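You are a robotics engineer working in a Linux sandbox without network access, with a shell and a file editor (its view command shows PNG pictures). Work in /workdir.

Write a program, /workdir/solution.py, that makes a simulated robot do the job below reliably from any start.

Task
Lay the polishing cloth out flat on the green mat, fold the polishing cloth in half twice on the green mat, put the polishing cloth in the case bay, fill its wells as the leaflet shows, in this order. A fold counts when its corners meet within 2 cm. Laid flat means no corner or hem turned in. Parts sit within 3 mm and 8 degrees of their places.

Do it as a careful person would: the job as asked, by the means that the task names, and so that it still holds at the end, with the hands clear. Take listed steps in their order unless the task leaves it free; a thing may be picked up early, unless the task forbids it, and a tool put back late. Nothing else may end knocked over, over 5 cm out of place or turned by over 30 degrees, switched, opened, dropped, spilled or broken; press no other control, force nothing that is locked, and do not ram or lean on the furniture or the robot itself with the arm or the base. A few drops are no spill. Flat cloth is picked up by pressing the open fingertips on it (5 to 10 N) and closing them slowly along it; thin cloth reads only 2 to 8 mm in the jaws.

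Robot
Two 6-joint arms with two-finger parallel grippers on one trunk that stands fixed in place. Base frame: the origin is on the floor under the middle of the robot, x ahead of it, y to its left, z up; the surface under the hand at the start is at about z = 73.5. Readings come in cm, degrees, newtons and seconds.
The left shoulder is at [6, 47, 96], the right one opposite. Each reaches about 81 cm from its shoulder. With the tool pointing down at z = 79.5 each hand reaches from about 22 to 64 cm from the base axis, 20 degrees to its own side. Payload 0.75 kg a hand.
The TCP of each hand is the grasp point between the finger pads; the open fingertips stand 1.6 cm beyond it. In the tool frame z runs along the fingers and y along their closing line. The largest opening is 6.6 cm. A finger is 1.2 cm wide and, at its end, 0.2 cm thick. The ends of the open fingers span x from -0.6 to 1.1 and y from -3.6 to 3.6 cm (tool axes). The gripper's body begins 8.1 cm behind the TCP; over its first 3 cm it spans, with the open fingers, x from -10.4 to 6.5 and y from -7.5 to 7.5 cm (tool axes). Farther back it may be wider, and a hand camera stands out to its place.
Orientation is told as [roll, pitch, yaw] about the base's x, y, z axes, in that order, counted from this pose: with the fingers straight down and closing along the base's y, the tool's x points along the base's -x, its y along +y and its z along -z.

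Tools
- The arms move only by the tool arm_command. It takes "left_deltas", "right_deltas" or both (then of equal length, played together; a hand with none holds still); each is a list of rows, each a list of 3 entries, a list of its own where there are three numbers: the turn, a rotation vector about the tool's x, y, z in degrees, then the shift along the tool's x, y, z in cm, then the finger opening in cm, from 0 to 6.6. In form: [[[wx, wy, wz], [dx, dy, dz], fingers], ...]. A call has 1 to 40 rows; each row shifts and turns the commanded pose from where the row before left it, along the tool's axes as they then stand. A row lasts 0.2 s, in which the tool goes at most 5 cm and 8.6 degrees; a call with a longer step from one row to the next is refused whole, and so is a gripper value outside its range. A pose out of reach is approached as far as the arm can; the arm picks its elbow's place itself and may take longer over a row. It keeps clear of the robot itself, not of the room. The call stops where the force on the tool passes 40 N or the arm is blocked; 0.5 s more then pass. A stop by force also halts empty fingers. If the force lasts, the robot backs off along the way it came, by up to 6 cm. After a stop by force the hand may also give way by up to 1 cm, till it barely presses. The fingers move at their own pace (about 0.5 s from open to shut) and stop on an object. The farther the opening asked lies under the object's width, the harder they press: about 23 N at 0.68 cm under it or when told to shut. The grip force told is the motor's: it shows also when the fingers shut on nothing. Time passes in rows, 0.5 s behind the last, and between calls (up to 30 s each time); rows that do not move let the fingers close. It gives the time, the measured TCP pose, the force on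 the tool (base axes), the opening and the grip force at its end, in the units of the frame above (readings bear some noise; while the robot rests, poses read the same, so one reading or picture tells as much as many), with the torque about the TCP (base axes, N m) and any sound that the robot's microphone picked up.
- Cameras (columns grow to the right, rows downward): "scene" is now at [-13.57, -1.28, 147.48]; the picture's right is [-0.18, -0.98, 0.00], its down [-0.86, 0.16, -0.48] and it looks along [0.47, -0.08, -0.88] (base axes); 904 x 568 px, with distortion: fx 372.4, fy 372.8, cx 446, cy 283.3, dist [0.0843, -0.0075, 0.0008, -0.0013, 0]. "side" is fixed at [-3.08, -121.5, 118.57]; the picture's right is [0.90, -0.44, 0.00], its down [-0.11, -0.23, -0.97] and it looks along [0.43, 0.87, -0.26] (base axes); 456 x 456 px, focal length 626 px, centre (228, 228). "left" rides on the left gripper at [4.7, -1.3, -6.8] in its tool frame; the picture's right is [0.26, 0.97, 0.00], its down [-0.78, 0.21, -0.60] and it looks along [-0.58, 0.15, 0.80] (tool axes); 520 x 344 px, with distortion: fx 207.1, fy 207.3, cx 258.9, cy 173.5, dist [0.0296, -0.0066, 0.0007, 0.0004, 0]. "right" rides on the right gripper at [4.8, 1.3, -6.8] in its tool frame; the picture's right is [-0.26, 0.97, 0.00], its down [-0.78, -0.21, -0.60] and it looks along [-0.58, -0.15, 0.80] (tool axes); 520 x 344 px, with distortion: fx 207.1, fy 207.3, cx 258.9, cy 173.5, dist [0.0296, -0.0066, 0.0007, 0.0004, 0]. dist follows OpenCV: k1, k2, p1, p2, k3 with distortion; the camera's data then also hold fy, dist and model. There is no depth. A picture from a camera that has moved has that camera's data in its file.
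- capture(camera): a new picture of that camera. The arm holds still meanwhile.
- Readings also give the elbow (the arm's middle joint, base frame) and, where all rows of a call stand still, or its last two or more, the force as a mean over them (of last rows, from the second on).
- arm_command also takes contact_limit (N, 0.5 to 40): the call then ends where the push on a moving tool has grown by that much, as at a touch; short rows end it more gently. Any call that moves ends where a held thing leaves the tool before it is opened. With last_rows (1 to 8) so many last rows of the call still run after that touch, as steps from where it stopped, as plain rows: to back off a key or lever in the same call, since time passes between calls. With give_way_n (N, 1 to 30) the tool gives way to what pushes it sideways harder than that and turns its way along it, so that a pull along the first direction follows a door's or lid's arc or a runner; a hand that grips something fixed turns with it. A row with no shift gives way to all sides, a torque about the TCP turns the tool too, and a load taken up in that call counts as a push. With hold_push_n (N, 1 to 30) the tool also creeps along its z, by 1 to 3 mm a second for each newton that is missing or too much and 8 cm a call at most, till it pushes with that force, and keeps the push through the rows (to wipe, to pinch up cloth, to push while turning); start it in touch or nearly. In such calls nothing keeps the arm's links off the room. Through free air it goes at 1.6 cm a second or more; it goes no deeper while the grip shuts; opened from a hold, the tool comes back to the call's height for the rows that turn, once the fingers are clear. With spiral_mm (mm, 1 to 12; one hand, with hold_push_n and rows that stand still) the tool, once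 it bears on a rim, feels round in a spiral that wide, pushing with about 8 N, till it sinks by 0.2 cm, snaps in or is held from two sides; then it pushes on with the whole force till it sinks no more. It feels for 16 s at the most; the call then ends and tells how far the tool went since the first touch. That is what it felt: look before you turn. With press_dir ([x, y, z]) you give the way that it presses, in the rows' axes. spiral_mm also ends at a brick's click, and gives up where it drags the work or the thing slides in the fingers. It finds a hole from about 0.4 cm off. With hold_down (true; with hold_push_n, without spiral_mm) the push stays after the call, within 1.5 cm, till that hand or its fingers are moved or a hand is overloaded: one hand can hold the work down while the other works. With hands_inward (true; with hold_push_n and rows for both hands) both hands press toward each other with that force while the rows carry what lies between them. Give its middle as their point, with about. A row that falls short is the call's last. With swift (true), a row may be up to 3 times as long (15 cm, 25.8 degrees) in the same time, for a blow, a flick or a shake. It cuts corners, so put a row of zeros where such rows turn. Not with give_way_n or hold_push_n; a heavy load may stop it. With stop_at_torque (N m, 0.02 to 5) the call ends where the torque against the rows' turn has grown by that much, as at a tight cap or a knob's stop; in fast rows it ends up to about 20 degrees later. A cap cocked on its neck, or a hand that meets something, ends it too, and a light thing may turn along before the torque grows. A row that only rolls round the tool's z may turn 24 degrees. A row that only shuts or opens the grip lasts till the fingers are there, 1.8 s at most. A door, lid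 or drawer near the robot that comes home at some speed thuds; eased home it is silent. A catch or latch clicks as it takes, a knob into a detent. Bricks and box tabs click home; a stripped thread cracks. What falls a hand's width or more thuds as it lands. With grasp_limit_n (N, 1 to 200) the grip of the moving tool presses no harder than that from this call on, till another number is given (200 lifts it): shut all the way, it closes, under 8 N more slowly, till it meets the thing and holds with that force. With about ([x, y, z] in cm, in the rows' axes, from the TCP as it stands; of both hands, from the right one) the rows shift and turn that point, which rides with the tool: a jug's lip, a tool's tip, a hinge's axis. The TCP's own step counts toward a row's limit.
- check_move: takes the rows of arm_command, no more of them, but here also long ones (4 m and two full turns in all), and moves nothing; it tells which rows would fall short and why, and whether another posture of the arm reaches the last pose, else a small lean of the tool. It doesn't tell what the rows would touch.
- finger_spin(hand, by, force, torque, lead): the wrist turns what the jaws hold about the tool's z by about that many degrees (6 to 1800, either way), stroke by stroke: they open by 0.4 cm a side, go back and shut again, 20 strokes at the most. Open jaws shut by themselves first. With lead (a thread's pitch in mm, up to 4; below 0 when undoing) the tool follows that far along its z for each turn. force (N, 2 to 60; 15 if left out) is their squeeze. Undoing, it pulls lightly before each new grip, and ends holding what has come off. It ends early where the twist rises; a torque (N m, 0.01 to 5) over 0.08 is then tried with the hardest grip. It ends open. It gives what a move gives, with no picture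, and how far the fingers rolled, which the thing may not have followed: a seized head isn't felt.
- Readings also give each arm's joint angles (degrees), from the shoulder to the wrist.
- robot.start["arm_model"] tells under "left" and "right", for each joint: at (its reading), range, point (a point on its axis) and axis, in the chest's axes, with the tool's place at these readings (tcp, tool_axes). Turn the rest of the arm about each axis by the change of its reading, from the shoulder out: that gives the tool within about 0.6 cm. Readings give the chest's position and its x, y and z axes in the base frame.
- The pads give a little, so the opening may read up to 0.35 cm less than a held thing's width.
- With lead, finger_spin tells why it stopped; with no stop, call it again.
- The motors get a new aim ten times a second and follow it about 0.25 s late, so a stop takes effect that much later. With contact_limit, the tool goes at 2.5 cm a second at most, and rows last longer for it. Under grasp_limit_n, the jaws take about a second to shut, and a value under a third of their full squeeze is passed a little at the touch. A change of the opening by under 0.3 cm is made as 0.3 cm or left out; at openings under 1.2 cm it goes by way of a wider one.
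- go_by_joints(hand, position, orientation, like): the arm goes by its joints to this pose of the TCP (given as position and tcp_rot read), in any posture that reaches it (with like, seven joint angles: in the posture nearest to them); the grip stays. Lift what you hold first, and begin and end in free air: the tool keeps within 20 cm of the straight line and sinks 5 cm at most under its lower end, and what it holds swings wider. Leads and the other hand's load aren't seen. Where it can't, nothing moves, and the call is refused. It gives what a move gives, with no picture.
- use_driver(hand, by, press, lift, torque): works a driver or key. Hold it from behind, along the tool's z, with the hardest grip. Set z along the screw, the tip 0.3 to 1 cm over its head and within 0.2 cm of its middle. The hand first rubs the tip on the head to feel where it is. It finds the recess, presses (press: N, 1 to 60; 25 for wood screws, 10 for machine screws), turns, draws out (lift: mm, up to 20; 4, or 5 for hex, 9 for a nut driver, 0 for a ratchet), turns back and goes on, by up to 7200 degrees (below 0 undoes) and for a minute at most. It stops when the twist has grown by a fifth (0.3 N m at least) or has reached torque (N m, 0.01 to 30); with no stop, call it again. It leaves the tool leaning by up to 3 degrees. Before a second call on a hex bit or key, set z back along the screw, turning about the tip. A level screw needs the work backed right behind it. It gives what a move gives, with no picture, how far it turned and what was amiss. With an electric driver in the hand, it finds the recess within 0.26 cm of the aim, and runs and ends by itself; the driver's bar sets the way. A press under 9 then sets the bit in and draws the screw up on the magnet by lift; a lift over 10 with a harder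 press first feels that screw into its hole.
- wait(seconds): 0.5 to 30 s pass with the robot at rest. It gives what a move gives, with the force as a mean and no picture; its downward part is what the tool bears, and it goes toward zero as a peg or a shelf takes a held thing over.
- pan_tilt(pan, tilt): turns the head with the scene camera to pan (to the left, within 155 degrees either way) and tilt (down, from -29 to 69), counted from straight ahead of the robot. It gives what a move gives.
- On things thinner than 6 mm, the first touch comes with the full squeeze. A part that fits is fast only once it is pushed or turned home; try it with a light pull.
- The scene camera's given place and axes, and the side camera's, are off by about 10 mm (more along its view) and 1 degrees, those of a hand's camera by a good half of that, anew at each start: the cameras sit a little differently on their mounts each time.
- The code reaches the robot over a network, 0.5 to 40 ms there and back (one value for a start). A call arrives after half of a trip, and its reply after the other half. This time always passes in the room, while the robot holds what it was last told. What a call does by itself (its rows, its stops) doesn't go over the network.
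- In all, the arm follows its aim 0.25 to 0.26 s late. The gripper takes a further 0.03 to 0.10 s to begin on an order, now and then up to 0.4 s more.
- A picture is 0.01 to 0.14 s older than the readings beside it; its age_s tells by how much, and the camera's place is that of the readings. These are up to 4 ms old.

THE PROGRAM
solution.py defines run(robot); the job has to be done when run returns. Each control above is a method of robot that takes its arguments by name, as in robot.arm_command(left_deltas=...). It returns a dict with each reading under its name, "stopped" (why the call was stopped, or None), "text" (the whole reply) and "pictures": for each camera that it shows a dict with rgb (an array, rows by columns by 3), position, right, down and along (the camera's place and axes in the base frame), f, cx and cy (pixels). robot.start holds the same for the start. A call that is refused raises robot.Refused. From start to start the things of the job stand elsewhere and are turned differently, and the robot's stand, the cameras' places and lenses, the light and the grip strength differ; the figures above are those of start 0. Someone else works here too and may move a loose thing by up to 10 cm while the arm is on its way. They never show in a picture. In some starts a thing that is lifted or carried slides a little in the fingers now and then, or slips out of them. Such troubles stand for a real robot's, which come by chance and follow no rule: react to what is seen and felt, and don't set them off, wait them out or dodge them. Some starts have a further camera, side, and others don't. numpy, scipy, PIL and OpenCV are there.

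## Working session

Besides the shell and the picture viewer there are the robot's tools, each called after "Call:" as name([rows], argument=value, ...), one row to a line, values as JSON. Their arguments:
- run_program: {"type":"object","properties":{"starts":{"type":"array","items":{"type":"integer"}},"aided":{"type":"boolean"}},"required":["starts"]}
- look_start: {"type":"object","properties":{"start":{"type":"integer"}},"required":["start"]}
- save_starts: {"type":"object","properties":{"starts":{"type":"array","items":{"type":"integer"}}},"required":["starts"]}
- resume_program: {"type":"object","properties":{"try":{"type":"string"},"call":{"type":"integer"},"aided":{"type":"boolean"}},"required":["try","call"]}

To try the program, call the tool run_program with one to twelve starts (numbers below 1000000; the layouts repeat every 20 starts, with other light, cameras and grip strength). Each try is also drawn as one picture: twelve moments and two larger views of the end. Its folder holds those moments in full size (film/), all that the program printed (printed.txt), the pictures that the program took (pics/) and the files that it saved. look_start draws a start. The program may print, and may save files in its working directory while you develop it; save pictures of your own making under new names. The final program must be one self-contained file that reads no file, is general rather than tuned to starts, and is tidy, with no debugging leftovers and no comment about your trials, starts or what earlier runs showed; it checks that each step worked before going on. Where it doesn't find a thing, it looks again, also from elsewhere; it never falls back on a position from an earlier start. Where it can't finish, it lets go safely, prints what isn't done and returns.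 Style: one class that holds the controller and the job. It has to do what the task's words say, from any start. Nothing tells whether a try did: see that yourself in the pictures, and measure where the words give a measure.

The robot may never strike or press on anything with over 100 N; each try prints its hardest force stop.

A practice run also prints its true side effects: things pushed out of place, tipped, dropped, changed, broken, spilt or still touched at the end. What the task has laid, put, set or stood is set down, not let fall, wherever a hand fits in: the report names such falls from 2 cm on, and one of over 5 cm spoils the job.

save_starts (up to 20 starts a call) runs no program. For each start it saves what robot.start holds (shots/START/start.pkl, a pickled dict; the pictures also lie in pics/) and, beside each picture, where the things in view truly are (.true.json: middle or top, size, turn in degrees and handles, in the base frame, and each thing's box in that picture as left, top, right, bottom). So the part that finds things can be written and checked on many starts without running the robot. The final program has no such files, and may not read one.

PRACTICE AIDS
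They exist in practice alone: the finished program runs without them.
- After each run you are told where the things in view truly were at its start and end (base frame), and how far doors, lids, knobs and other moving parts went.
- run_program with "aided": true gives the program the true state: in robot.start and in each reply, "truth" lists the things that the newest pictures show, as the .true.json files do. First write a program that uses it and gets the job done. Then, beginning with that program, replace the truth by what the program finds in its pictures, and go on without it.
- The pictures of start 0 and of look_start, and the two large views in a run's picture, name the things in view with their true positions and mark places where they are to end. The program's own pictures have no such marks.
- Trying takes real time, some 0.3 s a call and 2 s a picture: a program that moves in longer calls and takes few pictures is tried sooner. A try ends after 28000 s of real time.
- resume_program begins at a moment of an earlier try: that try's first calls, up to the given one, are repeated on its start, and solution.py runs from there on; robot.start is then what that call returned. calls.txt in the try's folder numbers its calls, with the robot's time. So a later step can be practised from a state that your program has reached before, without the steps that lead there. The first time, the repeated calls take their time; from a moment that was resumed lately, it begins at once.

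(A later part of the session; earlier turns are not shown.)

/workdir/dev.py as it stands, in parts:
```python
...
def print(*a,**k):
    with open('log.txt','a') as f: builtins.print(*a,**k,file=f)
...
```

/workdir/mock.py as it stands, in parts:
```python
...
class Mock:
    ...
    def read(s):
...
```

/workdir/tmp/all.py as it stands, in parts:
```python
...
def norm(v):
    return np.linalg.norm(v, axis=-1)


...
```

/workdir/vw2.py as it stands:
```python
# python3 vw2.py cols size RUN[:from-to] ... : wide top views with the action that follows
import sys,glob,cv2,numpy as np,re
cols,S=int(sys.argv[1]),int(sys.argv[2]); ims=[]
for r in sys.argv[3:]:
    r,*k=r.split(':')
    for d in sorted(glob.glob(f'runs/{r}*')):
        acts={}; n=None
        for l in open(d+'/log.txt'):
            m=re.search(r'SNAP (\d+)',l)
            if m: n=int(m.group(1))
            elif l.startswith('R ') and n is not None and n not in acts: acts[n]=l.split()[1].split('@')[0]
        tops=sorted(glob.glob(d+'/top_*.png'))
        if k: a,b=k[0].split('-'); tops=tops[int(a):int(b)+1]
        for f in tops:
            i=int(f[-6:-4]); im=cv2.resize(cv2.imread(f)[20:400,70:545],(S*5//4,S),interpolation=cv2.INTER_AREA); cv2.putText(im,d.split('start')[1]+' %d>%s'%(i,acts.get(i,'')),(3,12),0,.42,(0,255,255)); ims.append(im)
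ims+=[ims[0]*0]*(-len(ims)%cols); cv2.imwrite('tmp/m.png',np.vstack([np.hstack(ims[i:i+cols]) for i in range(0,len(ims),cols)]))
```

```bash
cd /workdir && python3 - <<'E'
import glob,re,numpy as np,ast
for d in sorted(glob.glob('runs/10[345679]_start*')):
    L=open(d+'/log.txt',errors='ignore').read().split('\n'); buf=[]; on=False; c=None; out=''
    for l in L:
        m=re.search(r'SNAP \d+ see t=\S+ (\[\[.*\]\])',l)
        if m: c=np.array(ast.literal_eval(m.group(1)))
        if l.startswith('R fold_once'):
            buf=[]; on=True; c0=c; o=np.argsort(c[:,1]); order=np.r_[o[:2][np.argsort(c[o[:2],2])],o[2:][np.argsort(c[o[2:],2])]]
        elif on:
            m=re.search(r'R bare ([\d.]+)',l)
            if m: buf=['b'+m.group(1)]
            if '] pinch' in l: buf.append('('+' '.join(a+b for a,b in re.findall(r'\| (\w) at.*? op (-?[\d.]+)',l))+')')
            if l.startswith('R fold_again'):
                on=False
                if 'True' in l:
                    e=(c-c.mean(0))[order]; out='%s %s SP %.1f 2d %.1f x%s y%s z%s'%(d[5:].replace('start',''),' '.join(buf),np.linalg.norm(c[:,None]-c[None],axis=-1).max(),np.linalg.norm((c[:,None]-c[None])[...,:2],axis=-1).max(),e[:,0].round(1),e[:,1].round(1),c[order,2].round(1)); print(out,end=' ')
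        elif l.startswith('R stow_cloth') and out: print('| s%s %.1f'%(l[13],np.linalg.norm(c[:,None]-c[None],axis=-1).max()),end=' ')
        if l.startswith('R fold_once') and out: print(); out=''
    if out: print()
E
grep -av "^    area\|miss\|down off" runs/119_start787/log.txt | cut -c1-220 | tail -32; python3 vw2.py 6 200 119_start787
```

```text
103_520 (l0.16 r0.26) SP 2.3 2d 2.2 x[ 0.2  0.4  0.8 -1.3] y[-0.4 -0.2  0.3  0.3] z[0.3 0.1 0.5 1.1] | sT 4.2 
103_522 (l0.17 r0.23) SP 1.5 2d 1.4 x[ 0.2  0.6 -0.4 -0.6] y[-0.5 -0.3  0.7  0.2] z[0.3 0.1 0.4 0.9] | sT 4.0 
103_524 (l0.16 r0.24) SP 1.7 2d 1.5 x[-0.3  0.2  0.3 -0.2] y[-0.3 -0.8  0.5  0.6] z[0.3 0.1 0.6 0.9] | sT 1.2 
103_526 (l0.22 r0.19) SP 5.1 2d 5.0 x[ 0.7 -1.2  2.7 -2. ] y[-0.5 -2.3  0.9  1.9] z[0.1 0.4 0.1 0.1] | sT 4.6 
103_528 (l0.82 r0.17) SP 3.8 2d 3.8 x[-0.6 -1.3  1.7  0.1] y[-1.  -1.4  0.9  1.4] z[0.2 0.1 0.1 1. ] | sT 3.9 
103_530 (l0.2 r0.23) SP 1.5 2d 1.4 x[-0.   0.5  0.2 -0.5] y[-0.6 -0.5  0.6  0.5] z[0.3 0.1 0.5 0.6] | sT 10.4 
103_537 (l0.26 r0.18) SP 2.4 2d 2.4 x[-1.   1.4  0.5 -1. ] y[-0.4 -0.1  0.2  0.4] z[0.1 0.3 0.1 0.2] | sT 4.9 
104_540 (l0.21 r0.29) SP 1.8 2d 1.7 x[-0.5  0.8  0.  -0.4] y[-0.3 -0.8  0.5  0.5] z[0.3 0.1 0.5 0.7] | sT 1.3 
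104_542 (l0.15 r0.25) SP 1.7 2d 1.6 x[-0.2  0.4  0.1 -0.2] y[-0.5 -0.8  0.8  0.5] z[0.2 0.1 0.4 1. ] | sT 1.0 
104_544 (l0.24 r0.21) SP 2.3 2d 2.3 x[-0.6 -0.1  0.9 -0.2] y[-0.3 -1.3  0.7  0.8] z[0.1 0.1 0.2 0.3] | sT 1.8 
104_546 (l0.23 r0.21) SP 3.0 2d 3.0 x[ 1.2  0.7 -1.8 -0.1] y[ 0.  -0.7  0.   0.6] z[0.2 0.1 0.6 0.6] | sT 5.7 
104_548 (l0.2 r0.31) SP 4.5 2d 4.5 x[-1.8 -0.7  1.4  1.2] y[ 1.8  0.8 -0.9 -1.6] z[0.3 0.1 0.3 0.4] | sT 5.2 
104_550 (l0.0 r0.18) (l0.18) SP 14.3 2d 14.3 x[-5.9  1.6 -3.   7.4] y[-3.9  3.1 -0.7  1.3] z[0.2 0.8 1.8 0.2] | sT 13.5 
104_552 (l0.2 r0.3) SP 1.3 2d 0.8 x[-0.1  0.   0.2 -0.2] y[-0.3 -0.4  0.3  0.3] z[0.2 0.1 0.4 1.1] | sT 1.0 
104_553 (l0.18 r0.18) SP 17.7 2d 17.7 x[-8.5  5.5 -2.4  5.5] y[-6.7  3.6 -1.2  4.2] z[0.1 0.1 0.1 0.3] | sT 16.6 
105_560 b1.60 (l0.23 r0.23) SP 1.0 2d 0.9 x[-0.4 -0.3  0.1  0.5] y[-0.2  0.1  0.5 -0.3] z[0.3 0.1 0.5 0.5] | sT 0.9 
105_562 b1.35 (l0.16 r0.25) SP 1.4 2d 1.2 x[-0.1  0.5 -0.  -0.3] y[-0.3 -0.5  0.5  0.4] z[0.3 0.1 0.5 0.8] | sT 1.0 
105_570 b1.50 (l0.19 r0.27) SP 1.7 2d 1.5 x[ 0.1  0.9 -0.3 -0.6] y[-0.1 -0.   0.4 -0.2] z[0.3 0.1 0.5 0.9] | sT 3.1 
105_571 b1.55 (l0.17 r0.36) SP 2.6 2d 2.6 x[-1.3  0.1  1.1  0.1] y[ 0.4 -0.3 -0.6  0.4] z[0.1 0.3 0.5 0.5] | sT 3.5 
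105_575 b0.95 (l0.16 r0.18) SP 3.3 2d 3.3 x[-0.4 -0.1  2.  -1.3] y[-1.  -0.7  0.6  0.9] z[0.1 0.2 0.1 0.3] | sT 3.5 
106_580 b1.65 (l0.24 r0.35) SP 0.8 2d 0.6 x[-0.2  0.1  0.2 -0. ] y[-0.  -0.1  0.4 -0.2] z[0.3 0.1 0.5 0.9] | sT 2.1 
106_582 b1.50 (l0.2 r0.0) (r0.23) SP 3.1 2d 3.0 x[-0.1 -0.1  0.7 -0.5] y[-0.3 -1.8  0.9  1.2] z[0.1 0.1 0.1 0.9] | sT 2.5 
106_588 b1.20 (l0.23 r0.38) SP 1.2 2d 1.2 x[-0.4 -0.2  0.2  0.5] y[ 0.1  0.1  0.4 -0.7] z[0.3 0.1 0.5 0.5] | sT 0.7 
106_590 b1.75 (l0.17 r0.0) (r0.2) SP 1.2 2d 1.0 x[-0.5  0.5  0.3 -0.4] y[-0.2 -0.2  0.   0.3] z[0.4 0.1 0.7 0.8] | sT 1.0 
106_591 b2.20 (l0.16 r0.37) SP 3.2 2d 3.2 x[ 0.4 -2.   1.   0.5] y[-0.3  0.5 -0.5  0.5] z[0.1 0.1 0.3 0.3] | sT 3.6 
106_592 b1.40 (l0.0 r0.3) (l0.33) SP 3.5 2d 3.5 x[-1.5 -0.6  1.   1. ] y[ 1.7 -0.5 -0.6 -0.7] z[0.1 0.1 0.3 0.5] | sT 3.5 
106_599 b1.35 (l0.17 r0.29) SP 1.6 2d 1.6 x[-0.3  0.4  0.3 -0.3] y[-0.3 -0.8  0.5  0.6] z[0.3 0.1 0.4 0.5] | sT 1.1 
107_600 b1.40 (l0.26 r0.26) SP 1.4 2d 1.4 x[-0.1 -0.6  0.6  0. ] y[-0.4 -0.3  0.5  0.3] z[0.1 0.1 0.1 0.4] | sT 0.7 
107_605 b1.00 (l0.26 r0.23) SP 4.6 2d 4.6 x[-2.3 -0.1  2.1  0.3] y[ 0.6  0.5 -0.7 -0.3] z[0.1 0.1 0.3 0.8] | sT 4.3 
107_606 b1.40 (l0.27 r0.25) SP 1.4 2d 1.3 x[-0.5 -0.6  0.5  0.6] y[-0.1 -0.1  0.6 -0.4] z[0.3 0.1 0.5 0.5] | sT 1.0 
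107_609 b1.80 (l0.22 r0.26) SP 1.5 2d 1.3 x[-0.4 -0.6  0.6  0.4] y[-0.1  0.1  0.   0. ] z[0.3 0.1 0.8 0.9] | sT 1.3 
107_611 b1.25 (l0.18 r0.24) SP 2.2 2d 2.1 x[-0.2 -1.2  1.   0.4] y[-0.6 -0.1  0.2  0.5] z[0.2 0.1 0.5 0.7] | sT 1.5 
107_618 b1.00 (l0.7 r0.22) SP 2.1 2d 2.0 x[-0.1  0.7 -0.  -0.5] y[-0.4 -0.9  0.5  0.7] z[0.2 0.1 0.4 0.6] | sF 2.9 | sT 2.8 
107_618 b1.40 (l0.16 r0.26) SP 2.1 2d 2.1 x[ 0.1  0.5  0.  -0.7] y[ 0.1 -1.1  0.4  0.6] z[0.1 0.1 0.3 0.6] 
109_662 b1.45 (l0.23 r0.23) SP 2.2 2d 2.1 x[ 0.   0.6  0.  -0.8] y[-0.2 -1.   0.5  0.7] z[0.3 0.1 0.5 0.8] | sT 1.6 
109_664 b1.25 (l0.29 r0.29) SP 2.4 2d 2.3 x[-0.4 -1.4  0.8  0.9] y[-0.2 -0.2  0.2  0.1] z[0.1 0.1 0.4 0.6] | sT 1.7 
109_666 b1.70 (l0.26 r0.22) SP 1.9 2d 1.9 x[-0.3 -0.4  0.6  0.1] y[-0.8 -0.3  0.9  0.3] z[0.2 0.1 0.2 0.5] 
109_667 b1.90 (r0.23 l0.3) SP 1.4 2d 1.4 x[-0.2 -0.2  0.8 -0.3] y[-0.1 -0.3 -0.3  0.6] z[0.3 0.1 0.5 0.5] | sT 1.1 
109_671 b1.40 (l0.25 r0.25) SP 1.4 2d 1.3 x[-0.4 -0.3  0.6  0. ] y[-0.5 -0.5  0.3  0.7] z[0.2 0.3 0.6 0.7] | sT 0.9 
[146] SNAP 5 see t=193.6 [[-25.6, 50.0, 29.5], [-33.5, 54.5, 6.1], [-18.0, 32.6, -0.1], [-29.8, 50.4, 3.0]] top 104.5 open 0.15
[146] flat? area 167 hems [19.  16.4 19.  16.4] angles [90 90 90 90] blunt [4 4 4 4] over 33.4 t=193.6
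[146] hem None t=193.6
R draw
[146] draw out [-17.39  33.24   0.1 ] t=193.6
[154] SNAP 6 see t=204.8 [[-31.8, 39.9, -73.6], [-29.0, 34.1, -73.6], [-12.4, 42.4, -73.3], [-25.5, 31.5, -72.4]] top 5.7 open 0.29
Traceback (most recent call last):
  File "solution.py", line 32, in run
    try: s.work()
         ~~~~~~^^
  File "/workdir/tmp/all.py", line 2287, in work
    if self.calibrate_head() and all(map(self.calibrate_arm, HANDS)) and self.survey() and self.do_cloth():
                                                                                           ~~~~~~~~~~~~~^^
  File "solution.py", line 21, in do_cloth
    sight=s.lay_flat(0); s.LIMIT=1e9; s.fold_heading=-90; sight=s.attempt(s.fold_once,sight); s.inF2=1
                                                                ~~~~~~~~~^^^^^^^^^^^^^^^^^^^
  File "<string>", line 28, in attempt
  File "/workdir/tmp/all.py", line 2234, in attempt
    step(*arguments)
    ~~~~^^^^^^^^^^^^
  File "<string>", line 28, in <lambda>
  File "/workdir/tmp/all.py", line 1512, in fold_once
    if not self.take_sides(sight):
           ~~~~~~~~~~~~~~~^^^^^^^
  File "/workdir/tmp/all.py", line 1491, in take_sides
    middles = {h: (self.box_corner(sight, 45 * SIDE[h])["tip"] + self.box_corner(sight, 135 * SIDE[h])["tip"]) / 2
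                   ~~~~~~~~~~~~~~~^^^^^^^^^^^^^^^^^^^^^
  File "/workdir/tmp/all.py", line 816, in box_corner
    ideal = max(sight["box"], key=lambda p: p @ toward(way))
                ~~~~~^^^^^^^
TypeError: 'NoneType' object is not subscriptable
```

View /workdir/tmp/m.png

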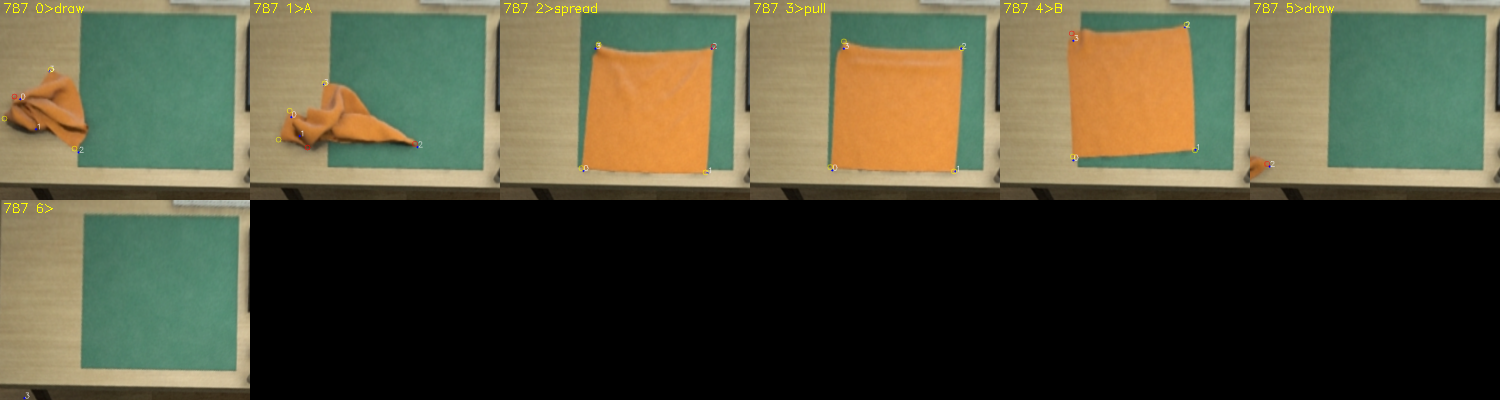

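```bash
cd /workdir && sed -n '/SNAP 4/,/SNAP 5/p' runs/119_start787/log.txt | cut -c1-300; cat src/45_flat.py
```

```text
[111] SNAP 4 see t=149.8 [[-16.5, 19.8, 0.0], [-14.1, -9.2, 0.2], [15.1, -6.7, 0.3], [11.8, 19.8, -0.1]] top 74.7 open 0.98
    area 860 sides 29.5 30.7 over 2.9 | [-15.7  20. ] y-45 a95 b0.2 r20,31 d0.3 | [-14.2  -9. ] y47 a93 b0.3 r31,31 d0.3 | [15.7 -7.1] y147 a89 b0.5 r12,14 d0.6 | [13.5 20.2] y-134 a128 b0.3 r6,5 d2.3
[111] flat? area 860 hems [27.3 29.2 29.  30. ] angles [128.  95.  93.  89.] blunt [0.3 0.2 0.3 0.5] over 2.9 t=149.8
[111] hem (np.float64(2.2), np.float64(1.0)) t=149.8
[124] miss [array([0.13, 0.03]), array([-0.13,  0.02])] t=161.8
[124] down off [array([-0.13, -0.03,  0.11]), array([ 0.13, -0.02,  0.19])] t=161.8 | l at [-15.6  19.6  -0.1] lag [ 0.1  0.1 -0.8] yaw -44 lean 0 F [-8.5, 9.6, 14.1] op 4.59 gf 0.2 | r at [-13.6  -8.4   0.2] lag [ 0.2  0.  -0.8] yaw 47 lean 0 F [-9.9, -9.6, 13.5] op 4.59 gf 0.1
[127] pinch t=165.3 | l at [-15.8  19.4   1.9] lag [0.3 0.2 0.5] yaw -45 lean 0 F [4.0, -6.5, -6.0] op 0.22 gf 32.7 | r at [-13.7  -8.4   1.8] lag [-0.   0.1  0.8] yaw 47 lean 1 F [8.7, 7.9, -6.2] op 0.06 gf 32.9
[139] hang 28.2 way 1 t=178.1 | l at [ 1.5 15.3 35. ] lag [1.5 2.5 1. ] yaw -47 lean 37 F [12.2, -17.7, 4.9] op 0.22 gf 32.9 | r at [  1.9 -13.2  35.9] lag [ 1.1 -1.8  0.1] yaw 46 lean 31 F [-0.7, 6.5, 0.3] op 0.03 gf 33.0
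[142] laid t=186.7 | l at [-21.   14.1   1.8] lag [-0.5  0.4 -0.6] yaw -45 lean 1 F [2.1, -1.7, 3.3] op 0.14 gf 33.5 | r at [-21.  -14.2   1.6] lag [-0.5 -0.3 -0.4] yaw 45 lean 1 F [0.8, -0.6, 2.5] op 0.03 gf 32.6
R B@190/28.2
[146] SNAP 5 see t=193.6 [[-25.6, 50.0, 29.5], [-33.5, 54.5, 6.1], [-18.0, 32.6, -0.1], [-29.8, 50.4, 3.0]] top 104.5 open 0.15

    # ----------------------------------------------------- laying it out flat

    def laying_line(self):
        """The y at which to lay the cloth, and the x up to which the hands then reach its far corners."""
        def rated(y):
            spot = self.corner_spot("right", {"tip": vec(self.mat[0] - 15.5, y - 15.5, MAT_Z), "yaw": 45}, INSET)
            x = self.farthest_hem(y)
            return (abs(y - self.mat[1]) + 4 * max(0, self.mat[0] + 12.5 - x)
                    + (20 if spot is None else abs(wrap(yaw_of(spot[1]) - 45, 180)) / 10)), y, x

        self.line = self.line or min(map(rated, self.mat[1] + np.arange(-2.4, 2.5, 0.8)))[1:]
        return self.line

    def farthest_hem(self, y):
        """The x up to which both hands can stroke out the far corners of a cloth whose middle is at y."""
        for x in self.mat[0] + np.arange(13, -2, -0.5):
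            points = {h: vec(x - 0.9, y + SIDE[h] * (CLOTH / 2 - 0.9), MAT_Z) for h in HANDS}
            if all(self.stroke_between(h, point, point) for h, point in points.items()):
                break
        return x

    def square_corners(self, sight):
        """The corners of a cloth that lies about square: far left, near left, near right, far right."""
        return [self.box_corner(sight, way) for way in (45, 135, 225, 315)]

    def is_flat(self, sight, lenience=0):
        corners = self.square_corners(sight)
        tips = np.array([c["tip"] for c in corners])
        hems = norm(tips - np.roll(tips, 1, 0))
        self.trace("flat? area %.0f hems %s angles %s blunt %s over %.1f" % (sight["area"], hems.round(1), np.round([c["angle"] for c in corners]), np.round([c["blunt"] for c in corners], 1), self.overhang(sight)), [])
        return (sight["area"] > 862 - 15 * lenience and hems.min() > 28.5 - lenience / 2
                and all(60 < c["angle"] < 105 and c["blunt"] < 0.8 + lenience / 4 for c in corners)
                and self.overhang(sight) < 0.6 + lenience and abs(wrap(heading(tips[0] - tips[1]))) < 15)

    def is_nearly_flat(self, sight, pulled):
        """Whether pulling the far corners would do: they lie a little short, or the whole cloth lies too near."""
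        corners = self.square_corners(sight)
        tips = np.array([c["tip"] for c in corners])
        hanging = tips[:, 0] < self.mat[0] - TABLE_EDGE + 1.5
        if hanging.any() and sight["area"] > max(600, 0.74 * np.prod(sight["sides"])):
            return True
        return (sight["area"] > (0.85 * np.prod(sight["sides"]) if hanging.any() else 740)
                and norm(tips - np.roll(tips, 1, 0))[[0, 2]].min() > 24.5
                and tips[[0, 3], 0].min() > min(self.mat[0] + 3.5, self.laying_line()[1] - 5)
                and all(hanging[i] or self.corner_doubt(corners[i]) < 1.5 for i in (1, 2))
                and all(self.own_doubt(c) < 2.5 and not (pulled and c["angle"] > 105) for c in corners[::3]))

    def held_doubts(self, corner):
        """The doubts with which this corner was taken, if a hand has just let go of it."""
        return [doubt for point, doubt in self.let_go_at if norm((corner["tip"] - point)[:2]) < 3.2]

    def tries_at(self, corner):
        return sum(norm(corner["tip"] - tip) < 1.5 for tip in self.tried)

    def own_doubt(self, corner):
        """Like corner_doubt, but a good corner stays trusted however the fingers have bent it."""
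        return min([self.corner_doubt(corner), 4] + [max(doubt, 0.9) for doubt in self.held_doubts(corner)])

    def drawing_goal(self):
        return vec(np.clip(self.mat[0] - 13, 34, 39), np.clip(self.mat[1] - 12, -5, 4), MAT_Z)

    def drag(self, hand, lift):
        """Bring the held corner down at the drawing goal, so that the cloth trails behind it.

        With lift, the cloth is first hung up and taken out over the mat.
        """
        goal = self.drawing_goal()
        if lift:
            point, yaw, _ = self.station(hand)
            run = self.on_mat(11, TABLE_END - 3) - goal if hand == "left" else vec(17, 14, 0)
            height = 36 if hand == "left" else 42
            tops = [goal + UP * height + run * share for share in np.arange(1, 0, -0.1)]
            top = next((p for p in tops if self.leaning(hand, p + toward(45) * 2, yaw, 30) is not None), tops[-1])
            self.carry([{hand: (at_height(point, MAT_Z + height), yaw, 0)}, {hand: (top, yaw, 30)}])
        back = heading(self.aim(hand)[0] - goal)
        self.carry([{hand: self.held_station(hand, at_height(goal + toward(back) * gap, z), back)}
                    for gap, z in ((6, MAT_Z + 3), (2.5, MAT_Z + 0.8), (0, MAT_Z + 0.3))])
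        self.trace("dragged", [hand])

    def draw_out(self, sight):
        """Draw the cloth across the mat by one corner, which straightens the hems that meet there.

        Best is a corner that points at the goal from afar, since the rest then stays behind and opens out.
        """
        goal = self.drawing_goal()

        def must_lift(hand, corner):
            way = corner["tip"] - goal
            return hand == "right" or norm(way) < 12 or abs(wrap(heading(way) - corner["yaw"])) > 110

        def cost(option):
            hand, c = option
            place = 5 if must_lift(hand, c) else max(0, (c["tip"] - goal) @ vec(1, 0.8, 0) - 14) / 6
            return min(self.corner_doubt(c), 4) + (hand == "right") + 3 * self.tries_at(c) + place

        options = [(h, c) for c in sight["corners"] for h in HANDS if self.corner_spot(h, c, INSET)]
        if not options or self.surface(sight["outline"].mean(0)) == FLOOR_Z:
            return self.open_square(sight)
        hand, corner = min(options, key=cost)
        self.trace("draw out %s" % (corner["tip"] - self.mat), [])
        if self.take_corners({hand: corner}):
            self.drag(hand, must_lift(hand, corner))

    def hem_to_take(self, sight, wish, weight):
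        """The two corners that look most like the ends of one hem: (cost, corners, way); or None.

        The way is 1 where the cloth lies ahead of that hem and -1 where behind; one against the wish costs weight.
        """
        options = []
        for left, right in permutations(sight["corners"], 2):
            hem = left["tip"] - right["tip"]
            if norm(hem) < 16 or abs(wrap(heading(hem) - 90)) > 75:
                continue
            line = right["tip"] + hem * np.linspace(0.1, 0.9, 9)[:, None]
            astray = norm(line[:, None] - sight["outline"]).min(1).max()
            way = -np.sign(np.cross(hem, sight["outline"].mean(0) - right["tip"])[2])
            cost = (sum(self.own_doubt(c) + 2 * self.tries_at(c) for c in (left, right)) + astray / 4
                    + max((28.5 - norm(hem)) / 3, min((norm(hem) - 29.5) * 1.2, 5), 0) + weight * (way != wish)
                    + 1.5 * (not self.held_doubts(left) + self.held_doubts(right)))
            options.append((cost, {"left": left, "right": right}, way))
        options.sort(key=lambda option: option[0])
        return next((option for option in options if self.corner_spots(option[1], TIP_INSET)), None)

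    def hem_stations(self, x, y, height, span, way, least=0):
        """Both hands on a hem that lies across at x, with the cloth toward way (1 ahead, -1 behind).

        A span wider than a hem reaches out to the left, away from the parts.
        """
        y += max(0, span - CLOTH) / 2
        return {h: self.held_station(h, vec(x, y + SIDE[h] * span / 2, MAT_Z + height), -SIDE[h] * (90 - 45 * way),
                                     least) for h in HANDS}

    def laying_path(self, span, way):
        """The stations that lay the cloth down from its hanging height, trailing toward way; or None.

        Trailing behind, it is let down beside the table and drawn up over the edge, which smooths it. Trailing
        ahead, it is swung out and drawn a long way, which unrolls whatever is turned under.
        """
        (y, farthest), height, x = self.laying_line(), CLOTH + 4 + 1.5 * way, self.mat[0]
        far, brink = min(x + 10.5, farthest - 2), x - TABLE_EDGE - 4
        nearest = next(at for at in np.arange(TRUNK_X + 1, x, 0.5)
                       if all(self.leaning(h, vec(at - 0.5, y + SIDE[h] * 14, MAT_Z + 1)) is not None for h in HANDS))
        for short in np.arange(0, 15, 0.5):
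            if way < 0:
                steps = ((x - 14, height, 25), (brink, height, 10), (brink, 20, 0), (brink + 12, 10, 0),
                         (far - short - 9, 3.5, 0), (far - short + 0.3, 1.8, 0), (far - short, 0.3, 0))
            else:
                out = x + 15 - short
                near = max(nearest, brink + 6.5 - 2 * max(0, short - 1.5))
                steps = ((out - 12, height, 25), (out, height, 25), (out - 10, 26, 20), (near + 8, 10, 0),
                         (near + 2, 4, 0), (near, 1.2, 0))
            path = [self.hem_stations(at, y, z, span, way, lean) for at, z, lean in steps]
            if self.ways_along(path[:2], 1) and self.ways_along(path[-2:], 1) and self.ways_along(path, 2):
                return path
        return None

    def lay_out(self, corners, way):
        """Hang the cloth from two corners and lay it down trailing toward way; gives the way it was laid, or 0.

        Where they prove not to be the ends of a hem, it is drawn over the table's edge to bare true corners.
        """
        path = self.take_corners(corners, TIP_INSET) and self.laying_path(CLOTH - 1, way)
        if not path:
            return 0
        x, y, height = (path[0]["left"][0] + path[0]["right"][0]) / 2 - UP * (MAT_Z - 0.5)
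        lifted = {h: (point + UP * 4, yaw, lean) for h, (point, yaw, lean) in zip(HANDS, map(self.station, HANDS))}
        gap = min(self.hand_gap() - 0.5, 25.5)
        if not (self.carry([lifted, self.hem_stations(x, y, CLOTH - 7, min(gap, 24), way, 25)], 3.5)
                and self.carry([self.hem_stations(x, y, height, gap, way, 25)], 1.4)):
            return 0
        span = self.draw_taut(lambda span: self.hem_stations(x, y, height, span, way, 25), gap + 1, 41.5, 3.45 + 0.35 * way)
        self.trace("hang %.1f way %d" % (span, way), HANDS)
        way = way if 25 < span < 31.5 else -1
        path = self.holds_all() and self.laying_path(span + 0.8, way)
        legs = path and (((path[:3], 3), (path[3:], 2.2)) if way < 0 else ((path[:1], 1), (path[1:3], 4.6), (path[3:], 2.2)))
        if not (legs and all(self.carry(*leg) and self.holds_all() for leg in legs)):
            return 0
        self.trace("laid", HANDS)
        self.let_go(*HANDS, opening=3.6)
        return way

    def stroke_between(self, hand, start, end):
        """How the shut fingertips can stroke the mat from start to end: (start, axes, end); or None."""
        far = max(start, end, key=lambda p: norm(p - self.shoulder[hand])) - UP * 1.2
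        out = self.bearing(hand, far)
        for change in sorted(range(-90, 91, 30), key=abs):
            leaning = [turn(toward(out - 90) * lean) @ tool_axes(out + change) for lean in range(0, 47, 3)]
            leaning = [axes for axes in leaning if self.reaches(hand, far, axes, 1.5)]
            axes = next((axes for margin in (4, 2.5, 1.5) for axes in leaning if self.reaches(hand, far, axes, margin)), None)
            if axes is not None and min(self.clearance(p, axes, 0) for p in (start, end)) > 0.8:
                return start + UP * (0.1 + 0.49 * np.sin(np.radians(lean_of(axes)))), axes, end
        return None

    def corner_stroke(self, hand, corner, near, goal):
        """The stroke (start, axes, end) that brings a far corner to goal; None if there is none.

        Where the corner is out of reach, the fingertips push it ahead from a place on the side hem toward near.
        """
        inward = toward(-135 * SIDE[hand]) * 1.3
        for back, short in [(0, 0), (0, 0.4), (0, 0.8)] + [(back, 0.4) for back in np.arange(1.5, 20, 1.5)]:
            aside = vec(0, -SIDE[hand] * min(back / 10, 0.7), 0)
            start = inward + aside + unit(near - corner["tip"]) * back if back else toward(corner["yaw"]) * 1.3
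            stroke = self.stroke_between(hand, at_height(corner["tip"] + start, MAT_Z),
                                         goal + inward + aside - vec(back + short, 0, 0))
            if stroke is not None:
                return stroke
        return None

    def stroke(self, plan):
        """Press the shut fingertips on the cloth and slide them along {hand: (start, axes, end)}."""
        self.approach({h: (point + UP * 4.5, axes) for h, (point, axes, _) in plan.items()}, 0)
        self.touch_down({h: plan[h][:2] for h in plan})
        self.correct_touch({h: plan[h][:2] for h in plan}, 0.45)
        self.slide({h: plan[h][2] for h in plan})
        self.lift_off(*plan)

    def stroke_corners(self, corners, stroke_for):
        """Look closely at {hand: corner}, then stroke each as stroke_for(hand, corner) plans it."""
        plan = {h: stroke_for(h, corners[h]) for h in HANDS}
        if None in plan.values():
            return
        self.approach({h: (point + UP * 6, axes) for h, (point, axes, _) in plan.items()}, OPEN)
        corners = {h: self.corner_from_hand(h, corners[h]) for h in HANDS}
        if None not in corners.values():
            plan = {h: stroke_for(h, corners[h]) or plan[h] for h in HANDS}
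            self.trace("strokes %s" % [((p - self.mat)[:2].round(1), (e - self.mat)[:2].round(1)) for p, _, e in plan.values()], [])
            self.stroke(plan)

    def pull_corners(self, sight):
        """Stroke the far corners out to where they belong, which draws the whole cloth onto the mat.

        Where that is out of reach, corners that have just been let go are first smoothed as far as the hands get.
        """
        far_left, near_left, near_right, far_right = self.square_corners(sight)
        near = {"left": near_left["tip"], "right": near_right["tip"]}
        middle = vec(np.clip(max(tip[0] for tip in near.values()) + CLOTH + 0.2, self.mat[0] + 12.4, self.mat[0] + 17),
                     np.clip((near["left"] + near["right"])[1] / 2, self.mat[1] - 2.4, self.mat[1] + 2), MAT_Z)
        if self.held_doubts(far_right) and self.laying_line()[1] < self.mat[0] + 12:
            middle[:2] = self.laying_line()[::-1]
        self.let_go_at = []
        corners = {h: dict(corner, tip=min(sight["outline"], key=lambda p: norm(p - corner["tip"])))
                   for h, corner in zip(HANDS, (far_left, far_right))}
        self.stroke_corners(corners, lambda h, corner: self.corner_stroke(
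            h, corner, near[h], middle + vec(0, SIDE[h] * (CLOTH / 2 + 0.1), 0)))

    def is_rucked(self, sight):
        """Whether the far corners have been pushed far enough, but the near ones have followed too far."""
        tips = np.array([corner["tip"] for corner in self.square_corners(sight)]) - self.mat
        return (self.laying_line()[1] < self.mat[0] + 12 and tips[::3, 0].min() > 11
                and norm(tips[::3] - tips[1:3]).min() < CLOTH - 1.4)

    def draw_back(self, sight):
        """Stroke the near corners back, which takes the ruck out."""
        far_left, near_left, near_right, far_right = self.square_corners(sight)
        goals = {"left": far_left["tip"] - vec(CLOTH, 0, 0), "right": far_right["tip"] - vec(CLOTH, 0, 0)}
        self.stroke_corners({"left": near_left, "right": near_right}, lambda h, corner: self.stroke_between(
            h, *(at_height(tip + toward(-45 * SIDE[h]) * 1.8, MAT_Z) for tip in (corner["tip"], goals[h]))))

    def spread_sides(self, sight):
        """Stroke the side hems apart a little behind the far corners, which opens the pleats left by the fingers."""
        far_left, near_left, near_right, far_right = (corner["tip"] for corner in self.square_corners(sight))
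        across = unit(near_left - near_right)

        def strokes(edges):
            plan = {}
            for h, edge in edges.items():
                start = at_height(edge - across * SIDE[h] * 1.3, MAT_Z)
                end = start + across * (((near_left + near_right) / 2 - start) @ across + SIDE[h] * (CLOTH / 2 - 0.9))
                plan[h] = self.stroke_between(h, start, end)
            return None if None in plan.values() else plan

        places = [{"left": far_left + unit(near_left - far_left) * back, "right": far_right + unit(near_right - far_right) * back}
                  for back in (6, 7.5, 4.5, 9, 11)]
        edges = next(filter(strokes, places), None)
        if edges is None:
            return
        self.approach({h: (point + UP * 6, axes) for h, (point, axes, _) in strokes(edges).items()}, OPEN)
        found = {h: self.edge_near(self.look_placed(h), edges[h], -across * SIDE[h]) for h in HANDS}
        if all(edge is not None for edge in found.values()):
            plan = strokes(found) or strokes(edges)
            if plan:
                self.trace("spread %s" % [((p - self.mat)[:2].round(1), (e - self.mat)[:2].round(1)) for p, _, e in plan.values()], [])
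                self.stroke(plan)

    def open_strip(self, sight):
        """Stroke a once folded cloth's upper corners back and lay it out by the lower ones; gives as lay_out does."""
        corners = {h: self.box_corner(sight, self.slant() - 90 + 45 * SIDE[h]) for h in HANDS}
        plan = {h: self.stroke_between(h, *(at_height(corners[h]["tip"] + toward(self.slant() + 90 + 45 * SIDE[h]) * inset, MAT_Z)
                                            for inset in (3, 6.8))) for h in HANDS}
        if None not in plan.values():
            self.stroke(plan)
        return self.lay_out(corners, -1)

    def open_square(self, sight):
        """Hang a twice folded cloth up, best by the top layer of its open corner, and draw it out."""
        corners = sorted((self.box_corner(sight, self.fold_heading + way) for way in (135, 225, 45, 315)), key=self.tries_at)
        for corner, inset, hand in product(corners, (2.3, 3.5, 5, 8, 11), HANDS):
            if all(self.corner_spot(hand, corner, inset + more) for more in (0, 0.8)):
                if self.take_corners({hand: corner}, inset):
                    self.drag(hand, True)
                return

    def unfold(self, sight):
        """Open a cloth that lies folded; gives the way that it was laid out, or 0."""
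        laid = 0
        if sight["area"] < 330:
            self.open_square(sight)
        elif sight["sides"][0] < 19.5 and np.ptp(sight["outline"] @ toward(self.slant() - 90)) < 21:
            laid = self.open_strip(sight)
        self.put_down()
        return laid

    def smooth(self, laid, lenience):
        """Stroke the cloth for as long as it is nearly flat and gains by it; gives (the last sight, whether to stop there)."""
        scores, pulls = [], 0
        while True:
            sight = self.see_cloth()
            if sight is None or self.is_flat(sight, min(lenience + max(0, pulls - 1) / 2, 1.5)):
                return sight, True
            scores.append(sight["area"] - 15 * max(0, self.overhang(sight)))
            if sum(np.diff(scores) < 8) > 2 or len(scores) > 8 or not self.is_nearly_flat(sight, pulls):
                return sight, False
            if laid and min(c["angle"] for c in self.square_corners(sight)[::3]) < 77:
                laid = 0
                self.spread_sides(sight)
            elif self.is_rucked(sight):
                self.draw_back(sight)
            else:
                pulls += 1
                self.pull_corners(sight)

    def lay_flat(self, laid):
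        """Lay the cloth out till it is seen to lie flat on the mat; gives that sight, or None.

        laid is the way that it has just been laid out, or 0.
        """
        ways = [laid]
        for attempt in range(LAYINGS):
            sight, over = self.smooth(ways[-1], attempt // 4 / 2)
            if over:
                return sight
            hem = self.hem_to_take(sight, -ways[-1] or -1, 6 if ways[-1] else 2)
            self.trace("hem %s" % (hem and (round(hem[0], 1), hem[2]),), [])
            if hem and hem[0] < (13 if self.tried else 2.5) and ways[-2:] != [hem[2]] * 2:
                ways.append(self.lay_out(*hem[1:]))
            else:
                ways.append(0)
                self.draw_out(sight)
            self.put_down()
        return None
```

```bash
cd /workdir && python3 - <<'E'
import glob,re,numpy as np,ast
rows=[]
for d in sorted(glob.glob('runs/10[5679]_start*')):
    L=open(d+'/log.txt',errors='ignore').read().split('\n'); st=0
    for l in L:
        m=re.search(r'\] hem \[(.*?)\] fold \[(.*?)\] width ([\d.]+)',l)
        if m: hem,fold=(np.array(m.group(i).split(),float) for i in (1,2)); w=float(m.group(3)); st=1; stop=0
        m=re.search(r'R bare ([\d.]+)',l)
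        if m: bare=float(m.group(1))
        if st and 'STOP' in l: stop=1
        if st==1 and 'down off' in l:
            hs=re.findall(r'\| (\w) at \[(.*?)\] lag \[(.*?)\] yaw (-?\d+) lean (\d+) F \[(.*?)\]',l); st=2
        if st==2 and '] pinch' in l:
            ops=re.findall(r'\| (\w) at \[(.*?)\].*? op (-?[\d.]+)',l); st=0
            f,n=hs; P=lambda h:np.array(h[1].split(),float)
            rows.append((float(ops[1][2]),'%s near op %s in %.2f z %.1f lagz %s yaw %s lean %s Fz %s w %.2f foldx %.1f stop %d || far op %s in %.2f z %.1f lagz %s lean %s Fz %s bare %.1f'%(d[5:].replace('start',''),ops[1][2],P(n)[0]-fold[0],P(n)[2],n[2].split()[2],n[3],n[4],n[5].split()[2],w,fold[0],stop,ops[0][2],hem[0]-P(f)[0],P(f)[2],f[2].split()[2],f[4],f[5].split()[2],bare)))
for _,r in sorted(rows): print(r)
E
```

```text
105_564 near op 0.0 in 0.26 z 0.3 lagz -1.5 yaw 1 lean 30 Fz 15.4 w 14.60 foldx -17.8 stop 1 || far op 0.22 in 0.13 z 0.3 lagz -1.7 lean 8 Fz 14.9 bare 1.2
105_568 near op 0.0 in 0.26 z 0.1 lagz -1.4 yaw 0 lean 26 Fz 16.7 w 14.70 foldx -14.4 stop 1 || far op 0.2 in 0.14 z 0.2 lagz -1.6 lean 3 Fz 13.9 bare 1.4
105_572 near op 0.0 in 0.29 z 0.3 lagz -2. yaw 3 lean 27 Fz 18.7 w 14.50 foldx -17.8 stop 1 || far op 0.19 in 0.19 z 0.2 lagz -1.5 lean 0 Fz 15.4 bare 1.1
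105_573 near op 0.0 in 0.14 z 0.5 lagz -1.8 yaw 5 lean 27 Fz 14.3 w 14.72 foldx -17.9 stop 1 || far op 0.18 in 0.02 z 0.2 lagz -1.7 lean 1 Fz 16.3 bare 1.1
105_576 near op 0.0 in 0.24 z 0.2 lagz -1.2 yaw 4 lean 26 Fz 15.5 w 14.53 foldx -18.1 stop 1 || far op 0.17 in 0.17 z 0.1 lagz -1.6 lean 1 Fz 15.8 bare 1.3
105_578 near op 0.0 in 0.22 z 0.3 lagz -1. yaw 3 lean 26 Fz 14.3 w 14.59 foldx -17.8 stop 1 || far op 0.2 in 0.04 z 0.3 lagz -1.5 lean 4 Fz 15.2 bare 1.1
106_582 near op 0.0 in 0.46 z 0.2 lagz -1.5 yaw 2 lean 27 Fz 17.4 w 14.59 foldx -14.2 stop 1 || far op 0.2 in 0.12 z 0.1 lagz -1.7 lean 0 Fz 18.0 bare 1.5
106_590 near op 0.0 in 0.75 z 0.7 lagz -1.4 yaw 21 lean 43 Fz 13.8 w 14.77 foldx -12.9 stop 0 || far op 0.17 in 0.11 z 0.2 lagz -1.1 lean 0 Fz 15.7 bare 1.8
107_609 near op 0.0 in 0.75 z 0.5 lagz -1.5 yaw 2 lean 26 Fz 14.7 w 14.40 foldx -15.8 stop 1 || far op 0.24 in 0.04 z 0.1 lagz -1.3 lean 1 Fz 14.9 bare 1.6
109_670 near op 0.0 in 0.36 z 3.8 lagz -0.7 yaw -0 lean 30 Fz 2.7 w 14.25 foldx -18.0 stop 0 || far op 0.35 in 0.18 z 0.2 lagz -0. lean 0 Fz 15.0 bare 1.2
105_575 near op 0.18 in 0.19 z 0.6 lagz -2. yaw 22 lean 35 Fz 17.5 w 14.58 foldx -17.6 stop 0 || far op 0.16 in -0.01 z 0.2 lagz -1.4 lean 0 Fz 16.5 bare 0.9
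106_584 near op 0.18 in 0.47 z 0.6 lagz -1.1 yaw 1 lean 35 Fz 14.9 w 14.51 foldx -17.9 stop 0 || far op 0.0 in 0.14 z 0.3 lagz -2. lean 8 Fz 15.1 bare 3.0
107_609 near op 0.18 in 0.38 z 0.5 lagz -2. yaw -0 lean 26 Fz 17.9 w 14.05 foldx -15.9 stop 0 || far op 0.28 in 0.37 z 0.1 lagz -1.9 lean 0 Fz 22.7 bare 1.2
107_617 near op 0.19 in 0.68 z 0.5 lagz -1.3 yaw 1 lean 27 Fz 14.0 w 14.59 foldx -16.1 stop 0 || far op 0.15 in 0.01 z 0.2 lagz -1.4 lean 2 Fz 15.4 bare 1.4
109_663 near op 0.19 in 0.70 z 0.3 lagz -1.5 yaw -0 lean 26 Fz 15.1 w 14.86 foldx -14.5 stop 0 || far op 0.19 in 0.16 z 0.2 lagz -1.6 lean 0 Fz 14.4 bare 1.6
107_613 near op 0.2 in 0.56 z 0.4 lagz -1.3 yaw 1 lean 27 Fz 12.7 w 14.35 foldx -17.7 stop 0 || far op 0.0 in 0.18 z 0.2 lagz -1.3 lean 1 Fz 14.7 bare 0.9
109_670 near op 0.2 in 0.79 z 0.7 lagz -1.6 yaw -1 lean 27 Fz 13.8 w 14.49 foldx -18.1 stop 1 || far op 0.0 in 0.30 z 0.1 lagz -1.3 lean 0 Fz 14.0 bare 1.7
107_614 near op 0.21 in 0.79 z 0.6 lagz -1.7 yaw 20 lean 33 Fz 13.2 w 15.03 foldx -15.4 stop 0 || far op 0.22 in 0.04 z 0.2 lagz -1.1 lean 0 Fz 14.5 bare 1.6
107_618 near op 0.22 in 0.59 z 0.4 lagz -1.7 yaw 2 lean 31 Fz 17.4 w 14.58 foldx -17.9 stop 0 || far op 0.7 in -0.02 z 0.3 lagz -1.6 lean 8 Fz 14.8 bare 1.0
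109_661 near op 0.22 in 0.68 z 0.7 lagz -1.7 yaw 22 lean 41 Fz 15.2 w 14.69 foldx -17.9 stop 0 || far op 0.11 in 0.20 z 0.2 lagz -1.4 lean 0 Fz 14.9 bare 2.0
109_662 near op 0.22 in 0.81 z 0.5 lagz -1.8 yaw 1 lean 27 Fz 12.4 w 14.50 foldx -13.9 stop 1 || far op 0.05 in 0.28 z 0.2 lagz -1.1 lean 1 Fz 14.4 bare 1.2
109_666 near op 0.22 in 0.70 z 0.4 lagz -0.9 yaw 3 lean 27 Fz 14.9 w 14.63 foldx -14.1 stop 0 || far op 0.26 in 0.11 z 0.2 lagz -1.6 lean 0 Fz 16.9 bare 1.7
105_560 near op 0.23 in 0.46 z 0.4 lagz -1.3 yaw 0 lean 27 Fz 12.4 w 14.47 foldx -18.0 stop 0 || far op 0.23 in 0.11 z 0.2 lagz -1.7 lean 2 Fz 16.1 bare 1.6
107_605 near op 0.23 in 0.56 z 0.5 lagz -1.9 yaw 22 lean 39 Fz 14.4 w 14.76 foldx -18.0 stop 0 || far op 0.26 in -0.01 z 0.4 lagz -1.6 lean 0 Fz 15.0 bare 1.0
109_662 near op 0.23 in 0.54 z 0.3 lagz -1. yaw 2 lean 26 Fz 14.8 w 14.64 foldx -13.9 stop 0 || far op 0.23 in 0.19 z 0.2 lagz -1.4 lean 1 Fz 13.8 bare 1.4
109_663 near op 0.23 in 0.78 z 0.3 lagz -1.4 yaw -1 lean 26 Fz 14.7 w 14.73 foldx -14.4 stop 0 || far op 0.19 in 0.15 z 0.2 lagz -1.8 lean 1 Fz 16.3 bare 2.0
107_611 near op 0.24 in 0.31 z 0.5 lagz -1.7 yaw 3 lean 26 Fz 16.7 w 14.70 foldx -17.9 stop 1 || far op 0.18 in -0.12 z 0.1 lagz -1.7 lean 0 Fz 15.1 bare 1.2
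105_562 near op 0.25 in 0.36 z 0.3 lagz -1.5 yaw 2 lean 27 Fz 16.8 w 14.78 foldx -13.7 stop 0 || far op 0.16 in 0.11 z 0.1 lagz -1.5 lean 1 Fz 14.8 bare 1.4
107_606 near op 0.25 in 0.69 z 0.4 lagz -1.3 yaw 2 lean 26 Fz 13.9 w 14.49 foldx -15.9 stop 0 || far op 0.27 in 0.00 z 0.1 lagz -1.3 lean 0 Fz 15.2 bare 1.4
109_671 near op 0.25 in 0.59 z 0.3 lagz -1.4 yaw 3 lean 26 Fz 13.3 w 14.61 foldx -17.9 stop 0 || far op 0.25 in 0.31 z 0.1 lagz -1.8 lean 0 Fz 18.5 bare 1.4
107_600 near op 0.26 in 0.68 z 0.4 lagz -1.5 yaw 0 lean 26 Fz 13.4 w 14.52 foldx -18.4 stop 0 || far op 0.26 in 0.04 z 0.2 lagz -1.3 lean 0 Fz 13.5 bare 1.4
107_609 near op 0.26 in 0.83 z 0.5 lagz -1.7 yaw 2 lean 27 Fz 16.1 w 14.54 foldx -15.9 stop 0 || far op 0.22 in 0.00 z 0.1 lagz -1.1 lean 1 Fz 14.7 bare 1.8
107_618 near op 0.26 in 0.53 z 0.4 lagz -0.7 yaw 2 lean 30 Fz 14.8 w 14.60 foldx -17.8 stop 0 || far op 0.16 in 0.27 z 0.2 lagz -1.7 lean 6 Fz 14.6 bare 1.4
109_660 near op 0.26 in 0.49 z 0.4 lagz -1. yaw 3 lean 26 Fz 12.9 w 14.54 foldx -18.2 stop 0 || far op 0.15 in 0.04 z 0.2 lagz -1.4 lean 0 Fz 17.1 bare 1.4
109_666 near op 0.26 in 0.74 z 0.4 lagz -1.4 yaw 1 lean 27 Fz 15.6 w 14.56 foldx -13.9 stop 0 || far op 0.19 in 0.02 z 0.2 lagz -1.9 lean 2 Fz 16.9 bare 1.2
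105_570 near op 0.27 in 0.39 z 0.5 lagz -1.6 yaw 1 lean 25 Fz 16.0 w 14.64 foldx -14.6 stop 0 || far op 0.19 in 0.05 z 0.2 lagz -1.3 lean 1 Fz 17.4 bare 1.5
106_599 near op 0.29 in 0.47 z 0.4 lagz -1. yaw 2 lean 27 Fz 13.3 w 14.48 foldx -17.9 stop 0 || far op 0.17 in 0.21 z 0.2 lagz -1.6 lean 4 Fz 16.5 bare 1.4
107_603 near op 0.29 in 0.69 z 0.3 lagz -1.6 yaw -0 lean 27 Fz 13.6 w 14.36 foldx -17.1 stop 1 || far op 0.0 in 0.07 z 0.1 lagz -1.1 lean 2 Fz 13.4 bare 1.6
109_664 near op 0.29 in 0.62 z 0.3 lagz -1.7 yaw 0 lean 26 Fz 15.9 w 14.73 foldx -18.9 stop 0 || far op 0.18 in 0.12 z 0.2 lagz -1.7 lean 4 Fz 18.6 bare 1.4
109_664 near op 0.29 in 0.66 z 0.5 lagz -1.6 yaw 1 lean 34 Fz 17.1 w 14.67 foldx -17.9 stop 0 || far op 0.29 in 0.11 z 0.2 lagz -1.2 lean 8 Fz 14.3 bare 1.2
109_664 near op 0.29 in 0.71 z 0.5 lagz -0.8 yaw 2 lean 35 Fz 18.8 w 14.64 foldx -17.9 stop 0 || far op 0.18 in 0.22 z 0.3 lagz -1.7 lean 8 Fz 13.7 bare 1.2
106_592 near op 0.3 in 0.93 z 0.3 lagz -2.2 yaw 2 lean 29 Fz 17.8 w 14.42 foldx -17.9 stop 1 || far op 0.0 in 0.29 z 0.2 lagz -1.8 lean 1 Fz 19.4 bare 1.4
109_667 near op 0.3 in 0.30 z 0.3 lagz -1.7 yaw 1 lean 26 Fz 16.6 w 14.61 foldx -17.7 stop 0 || far op 0.23 in 0.31 z 0.2 lagz -1.2 lean 5 Fz 13.2 bare 1.9
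106_580 near op 0.35 in 0.34 z 0.4 lagz -1.5 yaw 2 lean 26 Fz 15.9 w 14.46 foldx -17.9 stop 0 || far op 0.24 in 0.32 z 0.1 lagz -1.5 lean 1 Fz 17.3 bare 1.6
105_571 near op 0.36 in 0.24 z 0.3 lagz -1.6 yaw 1 lean 24 Fz 14.7 w 14.65 foldx -18.1 stop 0 || far op 0.17 in 0.21 z 0.2 lagz -1.7 lean 0 Fz 16.7 bare 1.6
106_591 near op 0.37 in 0.44 z 0.4 lagz -1.9 yaw -0 lean 26 Fz 15.4 w 14.58 foldx -17.9 stop 0 || far op 0.16 in 0.14 z 0.2 lagz -1.6 lean 1 Fz 13.3 bare 2.2
106_588 near op 0.38 in 0.48 z 0.3 lagz -1.4 yaw 2 lean 26 Fz 15.1 w 14.62 foldx -14.3 stop 1 || far op 0.23 in -0.07 z 0.2 lagz -1.6 lean 1 Fz 15.3 bare 1.2
```

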